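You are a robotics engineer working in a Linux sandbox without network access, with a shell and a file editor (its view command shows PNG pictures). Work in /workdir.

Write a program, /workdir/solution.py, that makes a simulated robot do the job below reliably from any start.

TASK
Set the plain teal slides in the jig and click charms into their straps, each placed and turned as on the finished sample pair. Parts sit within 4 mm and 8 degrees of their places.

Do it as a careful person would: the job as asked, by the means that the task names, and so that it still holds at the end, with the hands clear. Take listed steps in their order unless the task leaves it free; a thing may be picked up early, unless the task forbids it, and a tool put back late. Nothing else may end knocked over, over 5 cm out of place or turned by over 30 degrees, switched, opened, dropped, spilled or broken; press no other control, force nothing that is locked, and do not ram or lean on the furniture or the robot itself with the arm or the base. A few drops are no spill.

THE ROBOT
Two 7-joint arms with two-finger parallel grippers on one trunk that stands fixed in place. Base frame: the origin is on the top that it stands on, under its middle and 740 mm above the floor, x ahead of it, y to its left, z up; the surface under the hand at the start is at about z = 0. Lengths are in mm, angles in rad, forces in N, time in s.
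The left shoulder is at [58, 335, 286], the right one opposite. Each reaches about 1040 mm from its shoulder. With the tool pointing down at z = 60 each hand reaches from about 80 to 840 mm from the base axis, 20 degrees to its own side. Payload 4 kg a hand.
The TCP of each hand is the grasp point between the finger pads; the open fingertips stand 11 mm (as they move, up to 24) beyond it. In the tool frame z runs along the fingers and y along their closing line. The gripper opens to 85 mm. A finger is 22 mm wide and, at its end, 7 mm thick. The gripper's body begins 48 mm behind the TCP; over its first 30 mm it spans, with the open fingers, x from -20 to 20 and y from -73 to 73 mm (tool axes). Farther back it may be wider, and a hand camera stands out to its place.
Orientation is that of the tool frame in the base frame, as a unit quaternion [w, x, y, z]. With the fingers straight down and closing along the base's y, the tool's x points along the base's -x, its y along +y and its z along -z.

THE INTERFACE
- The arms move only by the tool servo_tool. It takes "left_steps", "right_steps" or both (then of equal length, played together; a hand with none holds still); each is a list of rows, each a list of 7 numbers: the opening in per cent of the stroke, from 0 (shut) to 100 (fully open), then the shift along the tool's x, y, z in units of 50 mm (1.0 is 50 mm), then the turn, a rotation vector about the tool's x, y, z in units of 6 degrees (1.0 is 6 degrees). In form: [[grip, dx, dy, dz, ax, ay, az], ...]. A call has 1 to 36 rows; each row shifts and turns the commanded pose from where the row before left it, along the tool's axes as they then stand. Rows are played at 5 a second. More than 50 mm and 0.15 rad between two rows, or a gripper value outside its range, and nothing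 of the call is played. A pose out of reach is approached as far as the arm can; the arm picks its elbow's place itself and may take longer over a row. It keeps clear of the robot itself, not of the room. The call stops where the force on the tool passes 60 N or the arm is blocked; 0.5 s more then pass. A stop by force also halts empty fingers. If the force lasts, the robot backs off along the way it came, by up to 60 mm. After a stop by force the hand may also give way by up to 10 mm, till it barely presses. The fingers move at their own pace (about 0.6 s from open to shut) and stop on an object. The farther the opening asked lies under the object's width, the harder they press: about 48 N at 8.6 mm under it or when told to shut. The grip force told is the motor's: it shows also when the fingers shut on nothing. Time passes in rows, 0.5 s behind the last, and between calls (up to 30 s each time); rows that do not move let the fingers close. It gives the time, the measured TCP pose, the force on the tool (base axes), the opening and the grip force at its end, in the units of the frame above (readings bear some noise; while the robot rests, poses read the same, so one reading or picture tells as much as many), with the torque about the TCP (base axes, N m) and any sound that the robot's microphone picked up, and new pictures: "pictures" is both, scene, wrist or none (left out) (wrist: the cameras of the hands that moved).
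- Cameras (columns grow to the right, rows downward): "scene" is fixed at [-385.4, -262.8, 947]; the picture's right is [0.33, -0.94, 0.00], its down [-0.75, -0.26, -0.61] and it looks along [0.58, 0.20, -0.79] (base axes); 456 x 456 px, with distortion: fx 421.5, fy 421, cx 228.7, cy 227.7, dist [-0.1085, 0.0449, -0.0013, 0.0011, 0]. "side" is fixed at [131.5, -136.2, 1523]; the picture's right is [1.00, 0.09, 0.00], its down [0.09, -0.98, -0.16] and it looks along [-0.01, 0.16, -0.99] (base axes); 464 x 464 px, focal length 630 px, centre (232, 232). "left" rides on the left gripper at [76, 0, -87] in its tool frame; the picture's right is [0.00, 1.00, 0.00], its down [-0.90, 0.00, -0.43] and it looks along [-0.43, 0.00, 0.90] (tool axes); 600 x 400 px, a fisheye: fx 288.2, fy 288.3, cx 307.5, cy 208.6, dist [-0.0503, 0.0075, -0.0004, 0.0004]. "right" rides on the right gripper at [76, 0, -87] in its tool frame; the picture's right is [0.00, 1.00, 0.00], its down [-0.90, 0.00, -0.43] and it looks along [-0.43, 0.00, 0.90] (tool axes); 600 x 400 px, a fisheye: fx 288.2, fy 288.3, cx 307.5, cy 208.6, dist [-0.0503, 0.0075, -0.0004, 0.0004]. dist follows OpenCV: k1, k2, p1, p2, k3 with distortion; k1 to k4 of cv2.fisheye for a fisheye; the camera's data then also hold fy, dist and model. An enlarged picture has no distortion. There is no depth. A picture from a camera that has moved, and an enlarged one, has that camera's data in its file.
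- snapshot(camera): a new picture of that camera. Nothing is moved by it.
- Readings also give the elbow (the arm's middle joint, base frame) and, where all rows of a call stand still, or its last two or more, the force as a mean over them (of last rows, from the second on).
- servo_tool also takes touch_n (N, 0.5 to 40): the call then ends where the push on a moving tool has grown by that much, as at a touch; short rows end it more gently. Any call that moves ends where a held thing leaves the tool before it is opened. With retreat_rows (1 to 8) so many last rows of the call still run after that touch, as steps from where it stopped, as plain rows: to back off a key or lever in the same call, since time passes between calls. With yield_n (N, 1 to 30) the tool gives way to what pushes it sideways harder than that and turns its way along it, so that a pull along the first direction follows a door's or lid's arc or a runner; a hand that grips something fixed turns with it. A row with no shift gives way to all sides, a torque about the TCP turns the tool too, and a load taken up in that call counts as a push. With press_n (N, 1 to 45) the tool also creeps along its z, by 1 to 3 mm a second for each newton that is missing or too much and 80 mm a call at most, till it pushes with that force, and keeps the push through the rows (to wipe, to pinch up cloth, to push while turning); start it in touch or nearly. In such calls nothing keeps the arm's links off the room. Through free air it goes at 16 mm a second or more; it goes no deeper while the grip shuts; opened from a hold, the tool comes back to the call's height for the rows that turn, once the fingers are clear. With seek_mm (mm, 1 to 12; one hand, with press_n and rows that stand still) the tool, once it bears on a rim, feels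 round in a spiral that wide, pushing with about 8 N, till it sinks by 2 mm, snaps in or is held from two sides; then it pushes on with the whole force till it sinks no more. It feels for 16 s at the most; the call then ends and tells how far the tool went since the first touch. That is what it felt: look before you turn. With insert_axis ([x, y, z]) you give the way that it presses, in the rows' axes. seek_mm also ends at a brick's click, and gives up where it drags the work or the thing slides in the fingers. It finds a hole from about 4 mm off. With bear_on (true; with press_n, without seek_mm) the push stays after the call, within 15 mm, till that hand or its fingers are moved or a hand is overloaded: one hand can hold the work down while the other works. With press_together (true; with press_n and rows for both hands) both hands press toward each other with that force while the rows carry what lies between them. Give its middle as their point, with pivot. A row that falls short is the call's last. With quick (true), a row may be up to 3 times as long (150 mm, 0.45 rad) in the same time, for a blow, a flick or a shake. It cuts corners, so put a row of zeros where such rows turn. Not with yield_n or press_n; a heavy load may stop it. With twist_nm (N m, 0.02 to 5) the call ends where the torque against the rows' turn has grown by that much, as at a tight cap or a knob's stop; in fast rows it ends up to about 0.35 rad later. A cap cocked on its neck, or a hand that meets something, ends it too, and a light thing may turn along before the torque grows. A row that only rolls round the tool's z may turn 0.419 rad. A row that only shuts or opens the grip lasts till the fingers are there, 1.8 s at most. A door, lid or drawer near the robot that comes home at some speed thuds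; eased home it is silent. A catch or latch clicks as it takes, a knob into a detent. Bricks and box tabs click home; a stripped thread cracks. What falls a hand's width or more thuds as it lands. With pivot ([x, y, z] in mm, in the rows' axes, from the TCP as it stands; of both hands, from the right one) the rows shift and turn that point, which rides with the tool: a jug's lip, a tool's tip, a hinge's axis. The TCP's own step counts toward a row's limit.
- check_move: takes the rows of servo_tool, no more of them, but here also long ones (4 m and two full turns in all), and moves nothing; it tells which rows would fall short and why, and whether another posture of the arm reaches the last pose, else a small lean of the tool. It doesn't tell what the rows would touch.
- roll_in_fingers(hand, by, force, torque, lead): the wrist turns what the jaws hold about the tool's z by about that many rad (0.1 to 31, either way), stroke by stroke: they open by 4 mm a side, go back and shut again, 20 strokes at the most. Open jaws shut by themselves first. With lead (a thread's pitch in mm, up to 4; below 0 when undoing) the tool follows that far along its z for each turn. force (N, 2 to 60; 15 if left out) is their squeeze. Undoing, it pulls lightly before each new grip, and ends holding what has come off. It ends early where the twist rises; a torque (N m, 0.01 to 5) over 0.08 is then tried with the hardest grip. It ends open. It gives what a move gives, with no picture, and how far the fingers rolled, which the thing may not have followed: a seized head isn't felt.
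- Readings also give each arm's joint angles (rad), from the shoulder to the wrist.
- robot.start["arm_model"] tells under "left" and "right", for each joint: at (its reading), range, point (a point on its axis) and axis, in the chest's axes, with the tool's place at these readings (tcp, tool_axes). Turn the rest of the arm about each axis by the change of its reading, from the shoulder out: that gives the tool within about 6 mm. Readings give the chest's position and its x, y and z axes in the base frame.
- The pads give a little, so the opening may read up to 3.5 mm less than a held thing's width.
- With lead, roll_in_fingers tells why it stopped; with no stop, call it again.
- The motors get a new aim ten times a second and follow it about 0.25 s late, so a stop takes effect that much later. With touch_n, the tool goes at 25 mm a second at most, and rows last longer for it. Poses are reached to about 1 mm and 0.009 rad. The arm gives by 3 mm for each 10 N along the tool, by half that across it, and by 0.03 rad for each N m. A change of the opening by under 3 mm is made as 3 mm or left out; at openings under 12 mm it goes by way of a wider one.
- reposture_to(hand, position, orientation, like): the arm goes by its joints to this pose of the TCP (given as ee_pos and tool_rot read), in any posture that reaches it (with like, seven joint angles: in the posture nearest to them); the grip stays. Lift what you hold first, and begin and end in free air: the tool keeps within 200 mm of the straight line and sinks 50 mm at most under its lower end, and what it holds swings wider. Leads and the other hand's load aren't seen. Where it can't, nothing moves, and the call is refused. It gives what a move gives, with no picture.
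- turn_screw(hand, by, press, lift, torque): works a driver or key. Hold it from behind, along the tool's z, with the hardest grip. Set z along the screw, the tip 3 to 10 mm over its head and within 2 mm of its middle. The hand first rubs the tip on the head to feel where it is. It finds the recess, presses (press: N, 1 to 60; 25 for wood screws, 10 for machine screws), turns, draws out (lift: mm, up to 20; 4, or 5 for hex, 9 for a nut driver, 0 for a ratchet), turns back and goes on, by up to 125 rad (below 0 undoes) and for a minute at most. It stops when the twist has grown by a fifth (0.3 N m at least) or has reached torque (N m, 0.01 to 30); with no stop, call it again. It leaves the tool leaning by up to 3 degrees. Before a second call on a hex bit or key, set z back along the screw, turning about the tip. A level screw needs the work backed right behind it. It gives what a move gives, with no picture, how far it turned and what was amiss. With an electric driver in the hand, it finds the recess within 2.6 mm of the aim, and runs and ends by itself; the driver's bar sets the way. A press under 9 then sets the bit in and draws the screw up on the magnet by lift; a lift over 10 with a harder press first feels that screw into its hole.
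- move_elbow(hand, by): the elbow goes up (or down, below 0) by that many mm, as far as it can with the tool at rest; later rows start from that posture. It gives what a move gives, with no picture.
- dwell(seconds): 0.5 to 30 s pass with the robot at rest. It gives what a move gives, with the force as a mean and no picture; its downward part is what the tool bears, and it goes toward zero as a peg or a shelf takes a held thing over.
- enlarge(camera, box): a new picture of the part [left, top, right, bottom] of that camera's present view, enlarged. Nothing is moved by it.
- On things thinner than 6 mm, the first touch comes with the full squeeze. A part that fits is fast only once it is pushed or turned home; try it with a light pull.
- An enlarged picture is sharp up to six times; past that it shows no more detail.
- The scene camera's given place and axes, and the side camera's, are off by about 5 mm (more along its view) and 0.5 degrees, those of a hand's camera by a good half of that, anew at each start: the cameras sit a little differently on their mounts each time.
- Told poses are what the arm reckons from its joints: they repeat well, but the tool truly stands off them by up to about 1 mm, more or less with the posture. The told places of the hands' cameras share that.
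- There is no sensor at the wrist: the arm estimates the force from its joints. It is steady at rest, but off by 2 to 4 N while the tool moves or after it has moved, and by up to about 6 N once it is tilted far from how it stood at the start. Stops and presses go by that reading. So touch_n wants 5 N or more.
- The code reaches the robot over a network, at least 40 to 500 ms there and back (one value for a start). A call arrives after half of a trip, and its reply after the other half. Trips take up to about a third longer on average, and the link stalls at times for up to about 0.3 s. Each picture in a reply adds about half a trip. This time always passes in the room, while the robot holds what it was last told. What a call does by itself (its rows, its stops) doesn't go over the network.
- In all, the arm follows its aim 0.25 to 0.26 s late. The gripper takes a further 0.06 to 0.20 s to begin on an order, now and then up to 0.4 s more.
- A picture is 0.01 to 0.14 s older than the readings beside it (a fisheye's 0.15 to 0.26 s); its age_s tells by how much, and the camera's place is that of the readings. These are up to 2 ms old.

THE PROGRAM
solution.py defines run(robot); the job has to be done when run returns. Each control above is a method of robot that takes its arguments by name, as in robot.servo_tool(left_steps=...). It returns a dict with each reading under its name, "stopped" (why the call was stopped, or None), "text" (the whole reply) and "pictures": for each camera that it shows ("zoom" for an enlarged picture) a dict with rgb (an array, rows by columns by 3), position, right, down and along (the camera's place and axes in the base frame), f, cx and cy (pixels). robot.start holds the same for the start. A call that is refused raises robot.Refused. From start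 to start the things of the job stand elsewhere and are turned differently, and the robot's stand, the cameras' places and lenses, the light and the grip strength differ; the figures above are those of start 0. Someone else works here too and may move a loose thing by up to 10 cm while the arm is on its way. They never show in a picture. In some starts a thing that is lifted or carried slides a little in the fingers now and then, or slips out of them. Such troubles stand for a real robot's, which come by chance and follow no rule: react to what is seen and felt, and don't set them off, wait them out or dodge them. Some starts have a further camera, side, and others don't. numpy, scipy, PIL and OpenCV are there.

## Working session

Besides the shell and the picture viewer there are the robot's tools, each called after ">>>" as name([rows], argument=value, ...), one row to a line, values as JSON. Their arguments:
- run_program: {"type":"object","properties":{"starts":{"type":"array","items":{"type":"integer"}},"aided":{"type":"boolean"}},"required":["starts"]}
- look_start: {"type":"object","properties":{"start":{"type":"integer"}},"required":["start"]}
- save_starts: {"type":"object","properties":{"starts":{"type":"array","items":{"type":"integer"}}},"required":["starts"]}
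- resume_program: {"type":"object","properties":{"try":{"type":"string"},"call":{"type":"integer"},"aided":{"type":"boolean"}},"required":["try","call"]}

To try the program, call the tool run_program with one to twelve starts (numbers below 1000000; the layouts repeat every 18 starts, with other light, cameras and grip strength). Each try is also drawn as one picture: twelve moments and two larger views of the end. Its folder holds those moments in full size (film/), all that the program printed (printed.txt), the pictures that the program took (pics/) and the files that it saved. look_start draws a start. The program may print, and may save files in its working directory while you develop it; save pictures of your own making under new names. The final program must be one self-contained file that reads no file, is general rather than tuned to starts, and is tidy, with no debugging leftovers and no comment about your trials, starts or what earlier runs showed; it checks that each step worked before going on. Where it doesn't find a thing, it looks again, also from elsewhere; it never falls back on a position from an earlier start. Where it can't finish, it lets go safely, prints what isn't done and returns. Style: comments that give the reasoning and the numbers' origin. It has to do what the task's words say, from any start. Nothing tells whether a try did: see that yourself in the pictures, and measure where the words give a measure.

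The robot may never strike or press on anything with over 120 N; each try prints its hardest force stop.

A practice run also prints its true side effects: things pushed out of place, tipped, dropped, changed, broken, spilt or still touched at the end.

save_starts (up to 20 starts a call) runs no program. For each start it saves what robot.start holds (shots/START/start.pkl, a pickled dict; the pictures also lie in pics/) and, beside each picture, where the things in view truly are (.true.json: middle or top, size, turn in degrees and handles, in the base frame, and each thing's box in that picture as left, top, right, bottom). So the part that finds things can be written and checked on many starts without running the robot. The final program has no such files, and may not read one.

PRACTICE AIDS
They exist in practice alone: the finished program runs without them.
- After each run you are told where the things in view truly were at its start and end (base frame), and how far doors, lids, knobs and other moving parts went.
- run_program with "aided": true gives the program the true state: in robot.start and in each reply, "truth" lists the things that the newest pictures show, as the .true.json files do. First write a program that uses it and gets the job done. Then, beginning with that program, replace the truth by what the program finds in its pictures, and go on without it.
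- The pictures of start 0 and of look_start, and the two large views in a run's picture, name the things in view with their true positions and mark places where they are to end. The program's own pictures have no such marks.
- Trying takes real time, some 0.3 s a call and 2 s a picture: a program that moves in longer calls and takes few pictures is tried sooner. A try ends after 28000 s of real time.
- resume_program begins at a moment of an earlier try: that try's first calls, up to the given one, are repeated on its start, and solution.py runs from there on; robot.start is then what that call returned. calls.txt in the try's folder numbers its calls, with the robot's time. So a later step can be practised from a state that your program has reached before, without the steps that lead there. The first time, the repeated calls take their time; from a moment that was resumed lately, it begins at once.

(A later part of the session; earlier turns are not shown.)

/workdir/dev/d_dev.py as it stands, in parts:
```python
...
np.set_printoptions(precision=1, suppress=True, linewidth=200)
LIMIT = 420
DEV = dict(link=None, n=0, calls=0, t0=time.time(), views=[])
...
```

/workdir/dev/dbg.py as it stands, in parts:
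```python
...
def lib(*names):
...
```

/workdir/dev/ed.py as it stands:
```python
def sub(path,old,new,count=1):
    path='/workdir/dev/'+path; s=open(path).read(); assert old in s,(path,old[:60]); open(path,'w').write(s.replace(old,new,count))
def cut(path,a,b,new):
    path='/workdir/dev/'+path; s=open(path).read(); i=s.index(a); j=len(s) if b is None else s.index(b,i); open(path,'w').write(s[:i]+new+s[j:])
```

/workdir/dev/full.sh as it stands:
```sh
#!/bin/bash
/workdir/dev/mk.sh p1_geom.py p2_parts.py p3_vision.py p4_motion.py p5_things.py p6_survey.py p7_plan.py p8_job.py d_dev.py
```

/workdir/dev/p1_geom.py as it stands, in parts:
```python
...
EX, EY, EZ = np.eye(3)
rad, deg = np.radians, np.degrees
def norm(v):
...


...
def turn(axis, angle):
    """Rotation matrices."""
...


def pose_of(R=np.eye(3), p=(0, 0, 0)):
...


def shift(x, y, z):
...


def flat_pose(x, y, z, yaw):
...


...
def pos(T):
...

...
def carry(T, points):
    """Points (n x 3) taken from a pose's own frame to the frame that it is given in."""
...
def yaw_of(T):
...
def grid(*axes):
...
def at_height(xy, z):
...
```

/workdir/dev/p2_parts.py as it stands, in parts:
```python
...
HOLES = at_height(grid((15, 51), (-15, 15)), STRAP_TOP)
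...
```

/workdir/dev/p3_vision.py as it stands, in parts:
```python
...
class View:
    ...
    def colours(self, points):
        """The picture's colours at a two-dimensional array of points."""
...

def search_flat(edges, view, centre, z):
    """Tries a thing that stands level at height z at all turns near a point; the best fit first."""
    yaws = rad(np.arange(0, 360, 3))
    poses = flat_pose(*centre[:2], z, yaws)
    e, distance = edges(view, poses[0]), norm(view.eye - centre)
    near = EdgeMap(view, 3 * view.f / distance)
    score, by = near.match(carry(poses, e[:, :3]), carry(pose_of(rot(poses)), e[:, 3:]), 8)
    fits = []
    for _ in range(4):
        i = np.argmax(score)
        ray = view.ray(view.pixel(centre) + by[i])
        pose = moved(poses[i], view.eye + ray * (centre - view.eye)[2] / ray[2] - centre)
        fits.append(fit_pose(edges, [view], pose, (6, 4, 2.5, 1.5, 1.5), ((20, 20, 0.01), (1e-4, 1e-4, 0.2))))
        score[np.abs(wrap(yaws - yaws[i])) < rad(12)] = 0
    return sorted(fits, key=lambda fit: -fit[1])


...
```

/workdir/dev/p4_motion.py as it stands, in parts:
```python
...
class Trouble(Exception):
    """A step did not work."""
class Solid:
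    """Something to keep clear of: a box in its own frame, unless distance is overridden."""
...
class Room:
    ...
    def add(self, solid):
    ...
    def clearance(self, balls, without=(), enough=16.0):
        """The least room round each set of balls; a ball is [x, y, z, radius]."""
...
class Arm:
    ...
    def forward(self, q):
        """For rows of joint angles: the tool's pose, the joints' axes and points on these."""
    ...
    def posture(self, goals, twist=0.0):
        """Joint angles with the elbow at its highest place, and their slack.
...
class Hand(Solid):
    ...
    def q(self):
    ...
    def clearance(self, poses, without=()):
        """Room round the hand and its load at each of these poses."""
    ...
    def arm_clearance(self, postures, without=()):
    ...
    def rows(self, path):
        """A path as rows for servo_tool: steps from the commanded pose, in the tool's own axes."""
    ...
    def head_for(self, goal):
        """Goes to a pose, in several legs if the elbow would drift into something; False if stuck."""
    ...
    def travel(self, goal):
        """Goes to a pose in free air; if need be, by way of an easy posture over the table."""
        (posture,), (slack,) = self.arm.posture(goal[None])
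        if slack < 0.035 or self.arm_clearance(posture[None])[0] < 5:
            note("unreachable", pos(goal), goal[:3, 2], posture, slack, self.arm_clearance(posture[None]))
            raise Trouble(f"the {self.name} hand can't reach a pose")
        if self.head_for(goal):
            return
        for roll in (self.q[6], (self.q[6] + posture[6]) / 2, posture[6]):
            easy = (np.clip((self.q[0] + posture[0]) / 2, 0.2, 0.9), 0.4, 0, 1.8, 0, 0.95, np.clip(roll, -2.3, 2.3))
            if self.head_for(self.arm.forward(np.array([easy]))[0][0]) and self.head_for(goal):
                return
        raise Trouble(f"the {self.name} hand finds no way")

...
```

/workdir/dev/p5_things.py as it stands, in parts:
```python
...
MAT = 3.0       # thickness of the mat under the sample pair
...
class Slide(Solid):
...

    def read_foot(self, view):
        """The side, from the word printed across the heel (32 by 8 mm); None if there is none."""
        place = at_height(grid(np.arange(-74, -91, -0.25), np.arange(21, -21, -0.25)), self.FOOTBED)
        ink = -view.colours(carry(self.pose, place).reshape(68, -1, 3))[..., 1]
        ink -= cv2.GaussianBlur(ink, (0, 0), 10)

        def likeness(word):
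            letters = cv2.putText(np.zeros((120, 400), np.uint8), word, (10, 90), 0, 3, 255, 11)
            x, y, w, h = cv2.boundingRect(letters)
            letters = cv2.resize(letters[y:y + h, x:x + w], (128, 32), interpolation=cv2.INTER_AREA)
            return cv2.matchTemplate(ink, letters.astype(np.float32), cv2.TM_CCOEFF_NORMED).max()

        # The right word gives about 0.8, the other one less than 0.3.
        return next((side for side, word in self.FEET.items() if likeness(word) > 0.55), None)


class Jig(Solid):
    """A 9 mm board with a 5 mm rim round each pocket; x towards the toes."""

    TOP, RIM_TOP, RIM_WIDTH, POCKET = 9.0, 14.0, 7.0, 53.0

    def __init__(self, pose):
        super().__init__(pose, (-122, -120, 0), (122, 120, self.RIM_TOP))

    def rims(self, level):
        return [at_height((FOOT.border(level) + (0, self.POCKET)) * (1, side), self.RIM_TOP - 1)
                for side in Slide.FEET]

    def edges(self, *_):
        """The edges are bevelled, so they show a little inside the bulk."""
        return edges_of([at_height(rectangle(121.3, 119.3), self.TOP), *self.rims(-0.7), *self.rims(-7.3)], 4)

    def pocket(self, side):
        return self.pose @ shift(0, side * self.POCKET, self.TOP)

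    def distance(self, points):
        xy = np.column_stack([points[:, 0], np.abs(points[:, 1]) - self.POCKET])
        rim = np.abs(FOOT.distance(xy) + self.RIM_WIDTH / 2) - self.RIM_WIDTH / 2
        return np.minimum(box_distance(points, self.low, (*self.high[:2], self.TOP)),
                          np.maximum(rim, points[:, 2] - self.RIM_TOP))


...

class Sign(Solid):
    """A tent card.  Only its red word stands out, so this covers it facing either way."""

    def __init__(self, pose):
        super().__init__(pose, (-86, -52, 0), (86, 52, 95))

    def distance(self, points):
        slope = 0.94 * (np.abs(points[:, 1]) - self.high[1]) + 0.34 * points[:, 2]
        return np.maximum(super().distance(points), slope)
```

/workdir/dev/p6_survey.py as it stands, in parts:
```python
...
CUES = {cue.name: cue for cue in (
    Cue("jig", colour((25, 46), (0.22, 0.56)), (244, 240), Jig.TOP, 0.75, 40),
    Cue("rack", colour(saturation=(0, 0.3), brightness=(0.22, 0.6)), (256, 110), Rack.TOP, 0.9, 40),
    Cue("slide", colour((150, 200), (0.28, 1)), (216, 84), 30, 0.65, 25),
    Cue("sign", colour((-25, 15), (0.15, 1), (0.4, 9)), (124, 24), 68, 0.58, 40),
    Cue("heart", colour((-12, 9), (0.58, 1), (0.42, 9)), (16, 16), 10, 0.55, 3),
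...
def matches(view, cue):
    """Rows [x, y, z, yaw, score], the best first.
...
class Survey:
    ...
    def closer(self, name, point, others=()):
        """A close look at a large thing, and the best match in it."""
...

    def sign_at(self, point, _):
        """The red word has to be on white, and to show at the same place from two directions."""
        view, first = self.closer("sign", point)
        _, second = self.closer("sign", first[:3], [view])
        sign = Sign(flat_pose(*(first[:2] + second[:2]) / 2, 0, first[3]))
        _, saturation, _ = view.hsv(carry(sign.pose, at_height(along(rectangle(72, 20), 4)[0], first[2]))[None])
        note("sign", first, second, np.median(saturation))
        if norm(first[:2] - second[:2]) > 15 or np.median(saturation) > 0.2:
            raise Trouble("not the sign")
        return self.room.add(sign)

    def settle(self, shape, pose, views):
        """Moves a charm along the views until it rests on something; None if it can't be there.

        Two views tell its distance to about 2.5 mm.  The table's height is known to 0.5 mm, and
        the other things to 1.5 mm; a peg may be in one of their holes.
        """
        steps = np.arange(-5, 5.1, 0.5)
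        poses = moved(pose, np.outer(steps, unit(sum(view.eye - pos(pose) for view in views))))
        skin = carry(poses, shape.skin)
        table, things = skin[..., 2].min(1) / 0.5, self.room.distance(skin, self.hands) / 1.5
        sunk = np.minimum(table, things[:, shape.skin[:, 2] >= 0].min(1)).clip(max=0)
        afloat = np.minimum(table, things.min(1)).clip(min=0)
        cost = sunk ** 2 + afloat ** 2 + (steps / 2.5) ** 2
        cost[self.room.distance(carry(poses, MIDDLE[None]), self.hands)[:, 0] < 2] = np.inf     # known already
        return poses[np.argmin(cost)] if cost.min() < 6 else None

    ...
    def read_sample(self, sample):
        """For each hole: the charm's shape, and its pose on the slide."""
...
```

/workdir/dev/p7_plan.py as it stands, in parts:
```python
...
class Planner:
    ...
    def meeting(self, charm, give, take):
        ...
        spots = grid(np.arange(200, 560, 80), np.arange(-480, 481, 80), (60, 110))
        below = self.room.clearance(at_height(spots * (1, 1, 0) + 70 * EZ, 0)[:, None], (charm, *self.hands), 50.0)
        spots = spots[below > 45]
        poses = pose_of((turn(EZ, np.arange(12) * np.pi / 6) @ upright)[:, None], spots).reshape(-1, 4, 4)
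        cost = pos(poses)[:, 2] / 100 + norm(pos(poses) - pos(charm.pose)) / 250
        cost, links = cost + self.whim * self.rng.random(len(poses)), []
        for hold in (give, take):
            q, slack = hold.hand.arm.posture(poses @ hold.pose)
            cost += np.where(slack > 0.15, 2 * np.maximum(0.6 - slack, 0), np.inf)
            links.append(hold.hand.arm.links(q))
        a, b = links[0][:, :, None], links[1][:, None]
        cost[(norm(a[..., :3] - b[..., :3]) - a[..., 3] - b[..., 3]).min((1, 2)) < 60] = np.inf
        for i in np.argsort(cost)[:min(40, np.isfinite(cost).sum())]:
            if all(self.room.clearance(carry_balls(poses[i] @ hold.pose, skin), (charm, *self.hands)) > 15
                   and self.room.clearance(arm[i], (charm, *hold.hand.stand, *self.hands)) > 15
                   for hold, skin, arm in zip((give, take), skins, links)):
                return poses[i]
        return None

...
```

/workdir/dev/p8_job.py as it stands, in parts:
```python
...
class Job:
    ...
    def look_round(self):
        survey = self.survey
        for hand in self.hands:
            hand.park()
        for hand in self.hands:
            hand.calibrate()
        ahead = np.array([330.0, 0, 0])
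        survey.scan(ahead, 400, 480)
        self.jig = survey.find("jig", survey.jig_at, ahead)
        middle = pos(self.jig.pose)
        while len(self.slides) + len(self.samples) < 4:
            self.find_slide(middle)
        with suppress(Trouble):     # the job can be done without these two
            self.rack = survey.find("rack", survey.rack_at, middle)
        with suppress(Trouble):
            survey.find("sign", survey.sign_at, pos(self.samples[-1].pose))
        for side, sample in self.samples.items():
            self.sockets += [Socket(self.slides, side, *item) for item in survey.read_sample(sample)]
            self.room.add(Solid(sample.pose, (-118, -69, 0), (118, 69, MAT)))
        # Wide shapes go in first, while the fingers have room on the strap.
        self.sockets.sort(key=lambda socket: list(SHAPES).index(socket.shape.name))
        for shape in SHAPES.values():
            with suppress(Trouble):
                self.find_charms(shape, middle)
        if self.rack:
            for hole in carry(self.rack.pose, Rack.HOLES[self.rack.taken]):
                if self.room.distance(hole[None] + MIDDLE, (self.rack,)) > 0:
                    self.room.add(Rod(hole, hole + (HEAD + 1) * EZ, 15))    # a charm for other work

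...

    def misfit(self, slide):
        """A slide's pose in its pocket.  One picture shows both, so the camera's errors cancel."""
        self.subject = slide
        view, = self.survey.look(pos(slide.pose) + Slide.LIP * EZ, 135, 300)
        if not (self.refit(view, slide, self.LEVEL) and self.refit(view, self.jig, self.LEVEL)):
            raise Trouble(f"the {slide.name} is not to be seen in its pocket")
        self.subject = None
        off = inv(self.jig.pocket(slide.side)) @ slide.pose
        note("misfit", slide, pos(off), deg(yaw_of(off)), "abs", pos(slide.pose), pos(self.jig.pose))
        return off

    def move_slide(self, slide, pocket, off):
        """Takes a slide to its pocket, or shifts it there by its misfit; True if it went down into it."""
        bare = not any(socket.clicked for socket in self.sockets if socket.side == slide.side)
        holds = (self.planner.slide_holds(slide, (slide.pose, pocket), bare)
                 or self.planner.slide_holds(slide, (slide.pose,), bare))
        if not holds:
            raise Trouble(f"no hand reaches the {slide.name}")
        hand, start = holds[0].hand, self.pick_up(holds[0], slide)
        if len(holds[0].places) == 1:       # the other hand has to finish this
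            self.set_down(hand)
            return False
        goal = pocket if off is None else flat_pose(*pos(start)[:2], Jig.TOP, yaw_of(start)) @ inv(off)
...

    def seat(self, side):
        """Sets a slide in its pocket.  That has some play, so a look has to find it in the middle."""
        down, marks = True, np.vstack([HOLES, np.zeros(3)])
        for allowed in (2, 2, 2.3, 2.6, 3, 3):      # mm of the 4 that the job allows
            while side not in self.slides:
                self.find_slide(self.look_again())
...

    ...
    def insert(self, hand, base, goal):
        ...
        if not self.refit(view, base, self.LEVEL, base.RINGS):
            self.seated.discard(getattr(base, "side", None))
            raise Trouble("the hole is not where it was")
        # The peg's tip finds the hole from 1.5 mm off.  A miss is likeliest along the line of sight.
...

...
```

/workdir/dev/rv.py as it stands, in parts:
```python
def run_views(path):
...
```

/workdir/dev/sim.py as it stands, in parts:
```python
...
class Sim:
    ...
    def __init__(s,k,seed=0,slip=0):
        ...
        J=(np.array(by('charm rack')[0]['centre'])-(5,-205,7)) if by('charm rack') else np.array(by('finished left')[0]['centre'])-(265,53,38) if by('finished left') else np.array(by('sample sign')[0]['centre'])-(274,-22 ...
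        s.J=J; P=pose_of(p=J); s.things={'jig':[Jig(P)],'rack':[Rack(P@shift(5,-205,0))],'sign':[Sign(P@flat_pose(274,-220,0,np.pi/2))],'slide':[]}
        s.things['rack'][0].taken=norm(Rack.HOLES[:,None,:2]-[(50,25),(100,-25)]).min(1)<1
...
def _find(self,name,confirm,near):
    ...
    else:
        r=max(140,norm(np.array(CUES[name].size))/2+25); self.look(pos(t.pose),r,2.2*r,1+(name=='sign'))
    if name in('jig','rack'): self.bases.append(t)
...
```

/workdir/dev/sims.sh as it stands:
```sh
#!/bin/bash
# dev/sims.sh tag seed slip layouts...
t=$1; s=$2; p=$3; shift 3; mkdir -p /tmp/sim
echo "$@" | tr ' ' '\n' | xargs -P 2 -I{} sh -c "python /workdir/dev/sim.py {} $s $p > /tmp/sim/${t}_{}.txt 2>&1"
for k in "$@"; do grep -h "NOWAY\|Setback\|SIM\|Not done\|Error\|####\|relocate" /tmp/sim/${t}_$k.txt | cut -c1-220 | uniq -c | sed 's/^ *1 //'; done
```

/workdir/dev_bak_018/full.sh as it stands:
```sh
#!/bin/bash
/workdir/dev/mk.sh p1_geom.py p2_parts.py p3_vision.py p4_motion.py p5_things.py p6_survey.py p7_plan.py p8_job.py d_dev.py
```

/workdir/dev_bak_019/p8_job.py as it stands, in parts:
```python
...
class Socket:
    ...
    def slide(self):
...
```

View /tmp/a.png

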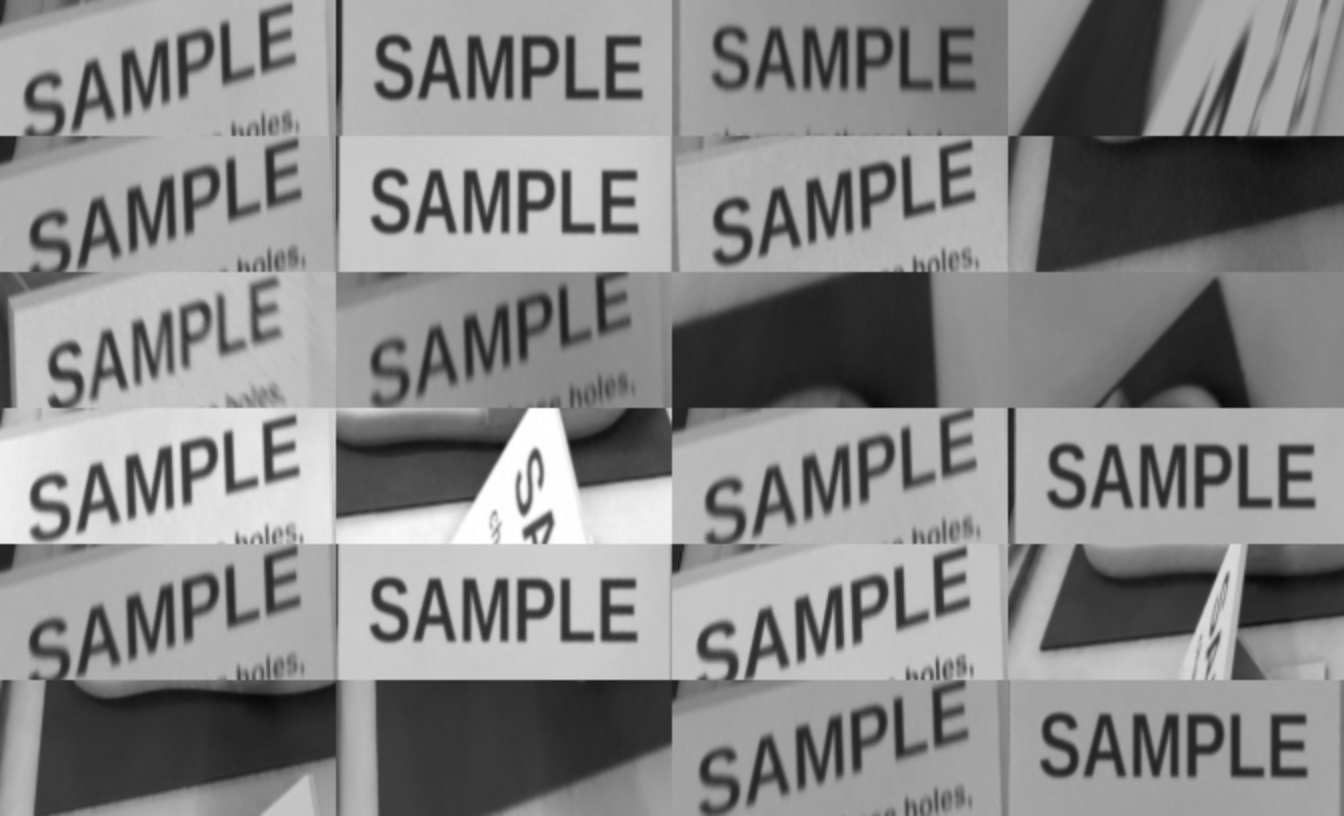

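```bash
cd /workdir && cat > /tmp/e1.py <<'EOF'
exec(open('/workdir/dev/ed.py').read())
# --- words
sub('p3_vision.py','''def search_flat(''','''def likeness(view, pose, word, size):
    """How well the print round a pose's origin matches a word of that height and length; x is up.

    The right word gives about 0.8, anything else less than 0.4.
    """
    place = at_height(grid(np.arange(34, -34, -1) / 32, np.arange(84, -84, -1) / 128) * size, 0)
    ink = -view.colours(carry(pose, place).reshape(68, -1, 3))[..., 1]
    ink -= cv2.GaussianBlur(ink, (0, 0), 10)
    letters = cv2.putText(np.zeros((120, 500), np.uint8), word, (10, 90), 0, 3, 255, 11)
    x, y, w, h = cv2.boundingRect(letters)
    letters = cv2.resize(letters[y:y + h, x:x + w], (128, 32), interpolation=cv2.INTER_AREA)
    return cv2.matchTemplate(ink, letters.astype(np.float32), cv2.TM_CCOEFF_NORMED).max()


def search_flat(''')
cut('p5_things.py','    def read_foot(self, view):','class Jig(','''    def read_foot(self, view):
        """The side, from the word printed across the heel; None if there is none."""
        heel = self.pose @ shift(-82.5, 0, self.FOOTBED)
        return next((side for side, word in self.FEET.items() if likeness(view, heel, word, (8, 32)) > 0.55), None)


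''')
cut('p5_things.py','class Sign(Solid):',None,'''class Sign(Solid):
    """A card that leans back on two struts.  Its frame: origin under its word, x to the back."""

    WORD = pose_of(turn(EY, rad(-60)), (0, 0, 68))

    def __init__(self, pose):
        super().__init__(pose, (-42, -86, 0), (52, 86, 95))

    def distance(self, points):
        slopes = (points - (-42, 0, 0)) @ (-0.87, 0, 0.5), (points - (52, 0, 0)) @ (0.95, 0, 0.32)
        return np.maximum(super().distance(points), np.maximum(*slopes))

    def read(self, view):
        return likeness(view, self.pose @ self.WORD, "SAMPLE", (23, 130))
''')
cut('p6_survey.py','    def sign_at(self, point, _):','    def settle(','''    def sign_at(self, point, _):
        """Colour gives the red word's place, and its direction to about 10 degrees."""
        views = []
        for _ in range(2):      # one look may only graze the card
            view, match = self.closer("sign", point, views)
            views.append(view)
            yaws = match[3] + rad(grid((-90, 90), np.arange(-12, 13, 2)).sum(1))
            sign = max(map(Sign, flat_pose(*match[:2], 0, yaws)), key=lambda sign: sign.read(view))
            note("sign", pos(sign.pose), deg(yaw_of(sign.pose)), sign.read(view))
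            if sign.read(view) > 0.55:
                return self.room.add(sign)
        raise Trouble("not the sign")

''')
sub('p8_job.py','''        with suppress(Trouble):     # the job can be done without these two
''','''        for sample in self.samples.values():
            self.room.add(Solid(sample.pose, (-118, -69, 0), (118, 69, MAT)))
        with suppress(Trouble):     # the job can be done without these two
''')
sub('p8_job.py','''survey.read_sample(sample)]
            self.room.add(Solid(sample.pose, (-118, -69, 0), (118, 69, MAT)))
''','''survey.read_sample(sample)]
''')
sub('sim.py',"Sign(P@flat_pose(274,-220,0,np.pi/2))","Sign(P@flat_pose(270,-220,0,0))")
sub('sim.py',",1+(name=='sign'))",")")
# --- seating
sub('p5_things.py','''        return self.pose @ shift(0, side * self.POCKET, self.TOP)''','''        """A slide's place; the rim leaves a little more room at the toes than at the heel."""
        return self.pose @ shift(-0.8, side * self.POCKET, self.TOP)''')
EOF
python /tmp/e1.py; cat > /tmp/t5.py <<'EOF'
exec(open('/workdir/dev/h.py').read()); exec(open('/workdir/dev/rv.py').read())
def note(*a): pass
lib('p5_things','p6_survey')
import re
np.set_printoptions(precision=2,suppress=True)
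for r in sorted(glob.glob('/workdir/runs/019_*')+glob.glob('/workdir/runs/028_*')):
    vs=run_views(r)
    for l in open(r+'/printed.txt'):
        m=re.match(r' *(\d+) +\d+ slide (\S+) (\w+) \[(.*)\] (\S+)',l)
        if m:
            v=vs[int(m[1])]; P=flat_pose(*np.array(m[4].split(),float),rad(float(m[5])))
            print('   slide',m[2],Slide(P).read_foot(v),[round(float(likeness(v,P@shift(-82.5,0,21),w,(8,32))),2) for w in('LEFT','RIGHT')])
        m=re.match(r' *(\d+) +\d+ inspect \w+ \[(.*)\] 140',l)
        if not m: continue
        v=vs[int(m[1])]; p=np.array(m[2].split(),float); rows=matches(v,CUES['sign']); rows=rows[norm(rows[:,:2]-p[:2])<62]
        if not len(rows): print(r,m[1],'none'); continue
        match=rows[0]; yaws = match[3] + rad(grid((-90, 90), np.arange(-12, 13, 2)).sum(1))
        sign = max(map(Sign, flat_pose(*match[:2], 0, yaws)), key=lambda sign: sign.read(v))
        print(r[-12:],m[1],pos(sign.pose),deg(yaw_of(sign.pose)).round(),sign.read(v))
EOF
python /tmp/t5.py
```

```text
   slide 1 1 [0.83, 0.15]
   slide -1 -1 [0.24, 0.84]
   slide 1 1 [0.84, 0.16]
   slide -1 -1 [0.28, 0.84]
s/019_start0 40 [ 580. -176.    0.] 0.0 0.72557724
s/019_start0 43 [ 580. -172.    0.] 0.0 0.7503332
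   slide -1 -1 [0.24, 0.82]
   slide 1 1 [0.85, 0.15]
   slide -1 -1 [0.25, 0.82]
   slide 1 1 [0.83, 0.15]
   slide -1 -1 [0.27, 0.8]
/019_start12 34 [ 528. -372.    0.] 0.0 0.72889155
/019_start12 37 [ 552. -316.    0.] -54.0 0.29886323
   slide -1 -1 [0.27, 0.83]
   slide -1 -1 [0.26, 0.82]
   slide 1 1 [0.85, 0.16]
   slide -1 -1 [0.27, 0.82]
   slide 1 1 [0.85, 0.15]
/019_start14 33 [ 580. -276.    0.] 0.0 0.73629636
/019_start14 36 [ 580. -276.    0.] 0.0 0.7374402
   slide -1 -1 [0.25, 0.83]
   slide -1 -1 [0.25, 0.83]
   slide 1 1 [0.85, 0.15]
   slide -1 -1 [0.23, 0.81]
   slide 1 1 [0.85, 0.17]
   slide -1 -1 [0.27, 0.81]
s/019_start2 35 [580. -72.   0.] 0.0 0.74521476
/workdir/runs/019_start2 39 none
s/019_start2 54 [540.  28.   0.] 82.0 0.22263992
s/019_start2 57 [580. -76.   0.] 0.0 0.7307765
   slide -1 -1 [0.27, 0.82]
   slide -1 -1 [0.27, 0.82]
   slide -1 -1 [0.27, 0.8]
   slide 1 1 [0.85, 0.17]
   slide 1 1 [0.84, 0.16]
s/019_start5 52 [ 528. -324.    0.] 0.0 0.7222045
/workdir/runs/019_start5 55 none
s/019_start5 64 [596.   0.   0.] 86.0 0.2198117
s/019_start5 67 [620. -24.   0.] -136.0 0.19158784
   slide -1 -1 [0.25, 0.82]
   slide -1 -1 [0.29, 0.66]
   slide 1 1 [0.84, 0.17]
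   slide 1 1 [0.85, 0.15]
s/019_start7 46 [580.  24.   0.] 0.0 0.7464943
s/019_start7 49 [568.  84.   0.] 96.0 0.27907324
   slide 1 1 [0.83, 0.16]
   slide -1 -1 [0.24, 0.84]
   slide 1 1 [0.83, 0.16]
   slide -1 -1 [0.27, 0.83]
s/028_start0 40 [ 580. -172.    0.] 0.0 0.7271057
s/028_start0 43 [ 580. -172.    0.] 0.0 0.7387457
   slide -1 -1 [0.25, 0.83]
   slide 1 1 [0.85, 0.16]
   slide -1 -1 [0.3, 0.81]
   slide 1 1 [0.85, 0.16]
/028_start14 33 [ 580. -276.    0.] 0.0 0.73946625
/028_start14 36 [ 580. -276.    0.] 0.0 0.75019497
   slide -1 -1 [0.23, 0.84]
   slide 1 1 [0.84, 0.15]
   slide -1 -1 [0.25, 0.83]
   slide 1 1 [0.81, 0.15]
s/028_start3 47 [ 580. -176.    0.] 0.0 0.7338071
s/028_start3 50 [ 560. -120.    0.] 86.0 0.23523486
s/028_start3 59 [532. -76.   0.] 80.0 0.22976366
s/028_start3 62 [520. -52.   0.] 94.0 0.22747844
   slide 1 1 [0.84, 0.17]
   slide -1 -1 [0.24, 0.82]
   slide 1 1 [0.84, 0.16]
   slide -1 -1 [0.27, 0.83]
s/028_start9 38 [ 580. -176.    0.] 0.0 0.73225856
s/028_start9 41 [ 580. -176.    0.] 0.0 0.7548443
```

```bash
cd /workdir && cat > /tmp/e2.py <<'EOF'
exec(open('/workdir/dev/ed.py').read())
cut('p4_motion.py','''        for roll in (self.q[6], (self.q[6] + posture[6]) / 2''','''        raise Trouble(f"the {self.name} hand finds no way")''','''        halfway = (self.q + posture) / 2
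        for bends, roll in product([(np.clip(halfway[0], 0.2, 0.9), 0.4, 0, 1.8, 0, 0.95),      # low, on the way
                                    (np.clip(self.q[0], 0.2, 1.3), 0.25, 0, 1.3, 0, 1.55)],     # high, on the spot
                                   np.clip([self.q[6], halfway[6], posture[6]], -2.3, 2.3)):
            easy = np.array([(*bends, roll)])
            tool = self.arm.forward(easy)[0]
            if min(self.clearance(tool), self.arm_clearance(easy)) > 10:
                if self.head_for(tool[0]) and self.head_for(goal):
                    return
''')
sub('p7_plan.py','''            cost += np.where(slack > 0.15, 2 * np.maximum(0.6 - slack, 0), np.inf)
''','''            cost += np.where(slack > 0.15, 2 * np.maximum(0.6 - slack, 0), np.inf)
            cost += 4 * np.maximum(q[:, 0] - 1.1, 0)    # swung farther across, an arm gets hemmed in
''')
cut('p8_job.py','''        down, marks = True, np.vstack''','''            while side not in self.slides:''','''        down, marks = True, np.vstack([HOLES, np.zeros(3)])
        for allowed in np.linspace(2.4 if self.bare(side) else 3, 3.4, 6):      # of the job's 4 mm; a look errs by 0.6
''')
sub('p8_job.py','''        bare = not any(socket.clicked for socket in self.sockets if socket.side == slide.side)
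''','''        bare = self.bare(slide.side)
''')
sub('p8_job.py','''    def misfit(self, slide):''','''    def bare(self, side):
        return not any(socket.clicked for socket in self.sockets if socket.side == side)

    def misfit(self, slide):''')
sub('p8_job.py','''            self.seated.discard(getattr(base, "side", None))
''','''            if base is not self.rack:
                self.seated.discard(base.side)
''')
sub('d_dev.py','LIMIT = 420','LIMIT = 2200')
EOF
python /tmp/e2.py; time dev/sims.sh a 0 0 7 11 17 1
```

```text
 121   229 plan: relocate
NOWAY right q [ 1.06  0.79  0.05  1.18 -0.04  1.18  0.04] to [ 1.64  0.75 -0.    1.62  0.    0.77 -0.35] [360. 177. 151.] [ 23. 174.  60.] clear [16.   11.39] [16. 16.]
NOWAY right q [ 1.62  0.75 -0.04  1.62  0.04  0.77 -0.38] to [ 1.22  1.06 -0.    1.23 -1.16  0.22 -1.79] [ 23. 174.  58.] [278. 456.  67.] clear [ 9.39 15.07] [16. 16.]
#### layout 7 seed 0: clock 689 calls 362 cpu 94 {'check': 28, 'servo': 599, 'look': 32, 'elbow': 30}
 228   447 plan: relocate
#### layout 11 seed 0: clock 701 calls 357 cpu 77 {'check': 28, 'servo': 612, 'look': 32, 'elbow': 30}
 203   372 plan: relocate
 282   524 plan: relocate
 301   561 plan: relocate
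#### layout 17 seed 0: clock 705 calls 373 cpu 67 {'check': 28, 'servo': 610, 'look': 36, 'elbow': 31}
NOWAY right q [ 0.58  0.17  0.77  0.83 -0.21  1.71  2.15] to [ 1.57  0.79 -0.    1.52  0.01  0.82  2.38] [ 525. -306.  603.] [ 60. 203.  62.] clear [16. 16.] [16. 16.]
 142   263 plan: relocate
#### layout 1 seed 0: clock 688 calls 364 cpu 107 {'check': 29, 'servo': 604, 'look': 33, 'elbow': 23}
real	3m33.679s
user	5m37.628s
sys	0m13.170s
```

```bash
cd /workdir && dev/full.sh && python -c "import ast;ast.parse(open('solution.py').read())" && grep -n "^LIMIT" solution.py
```

```text
2158:LIMIT = 2200
```

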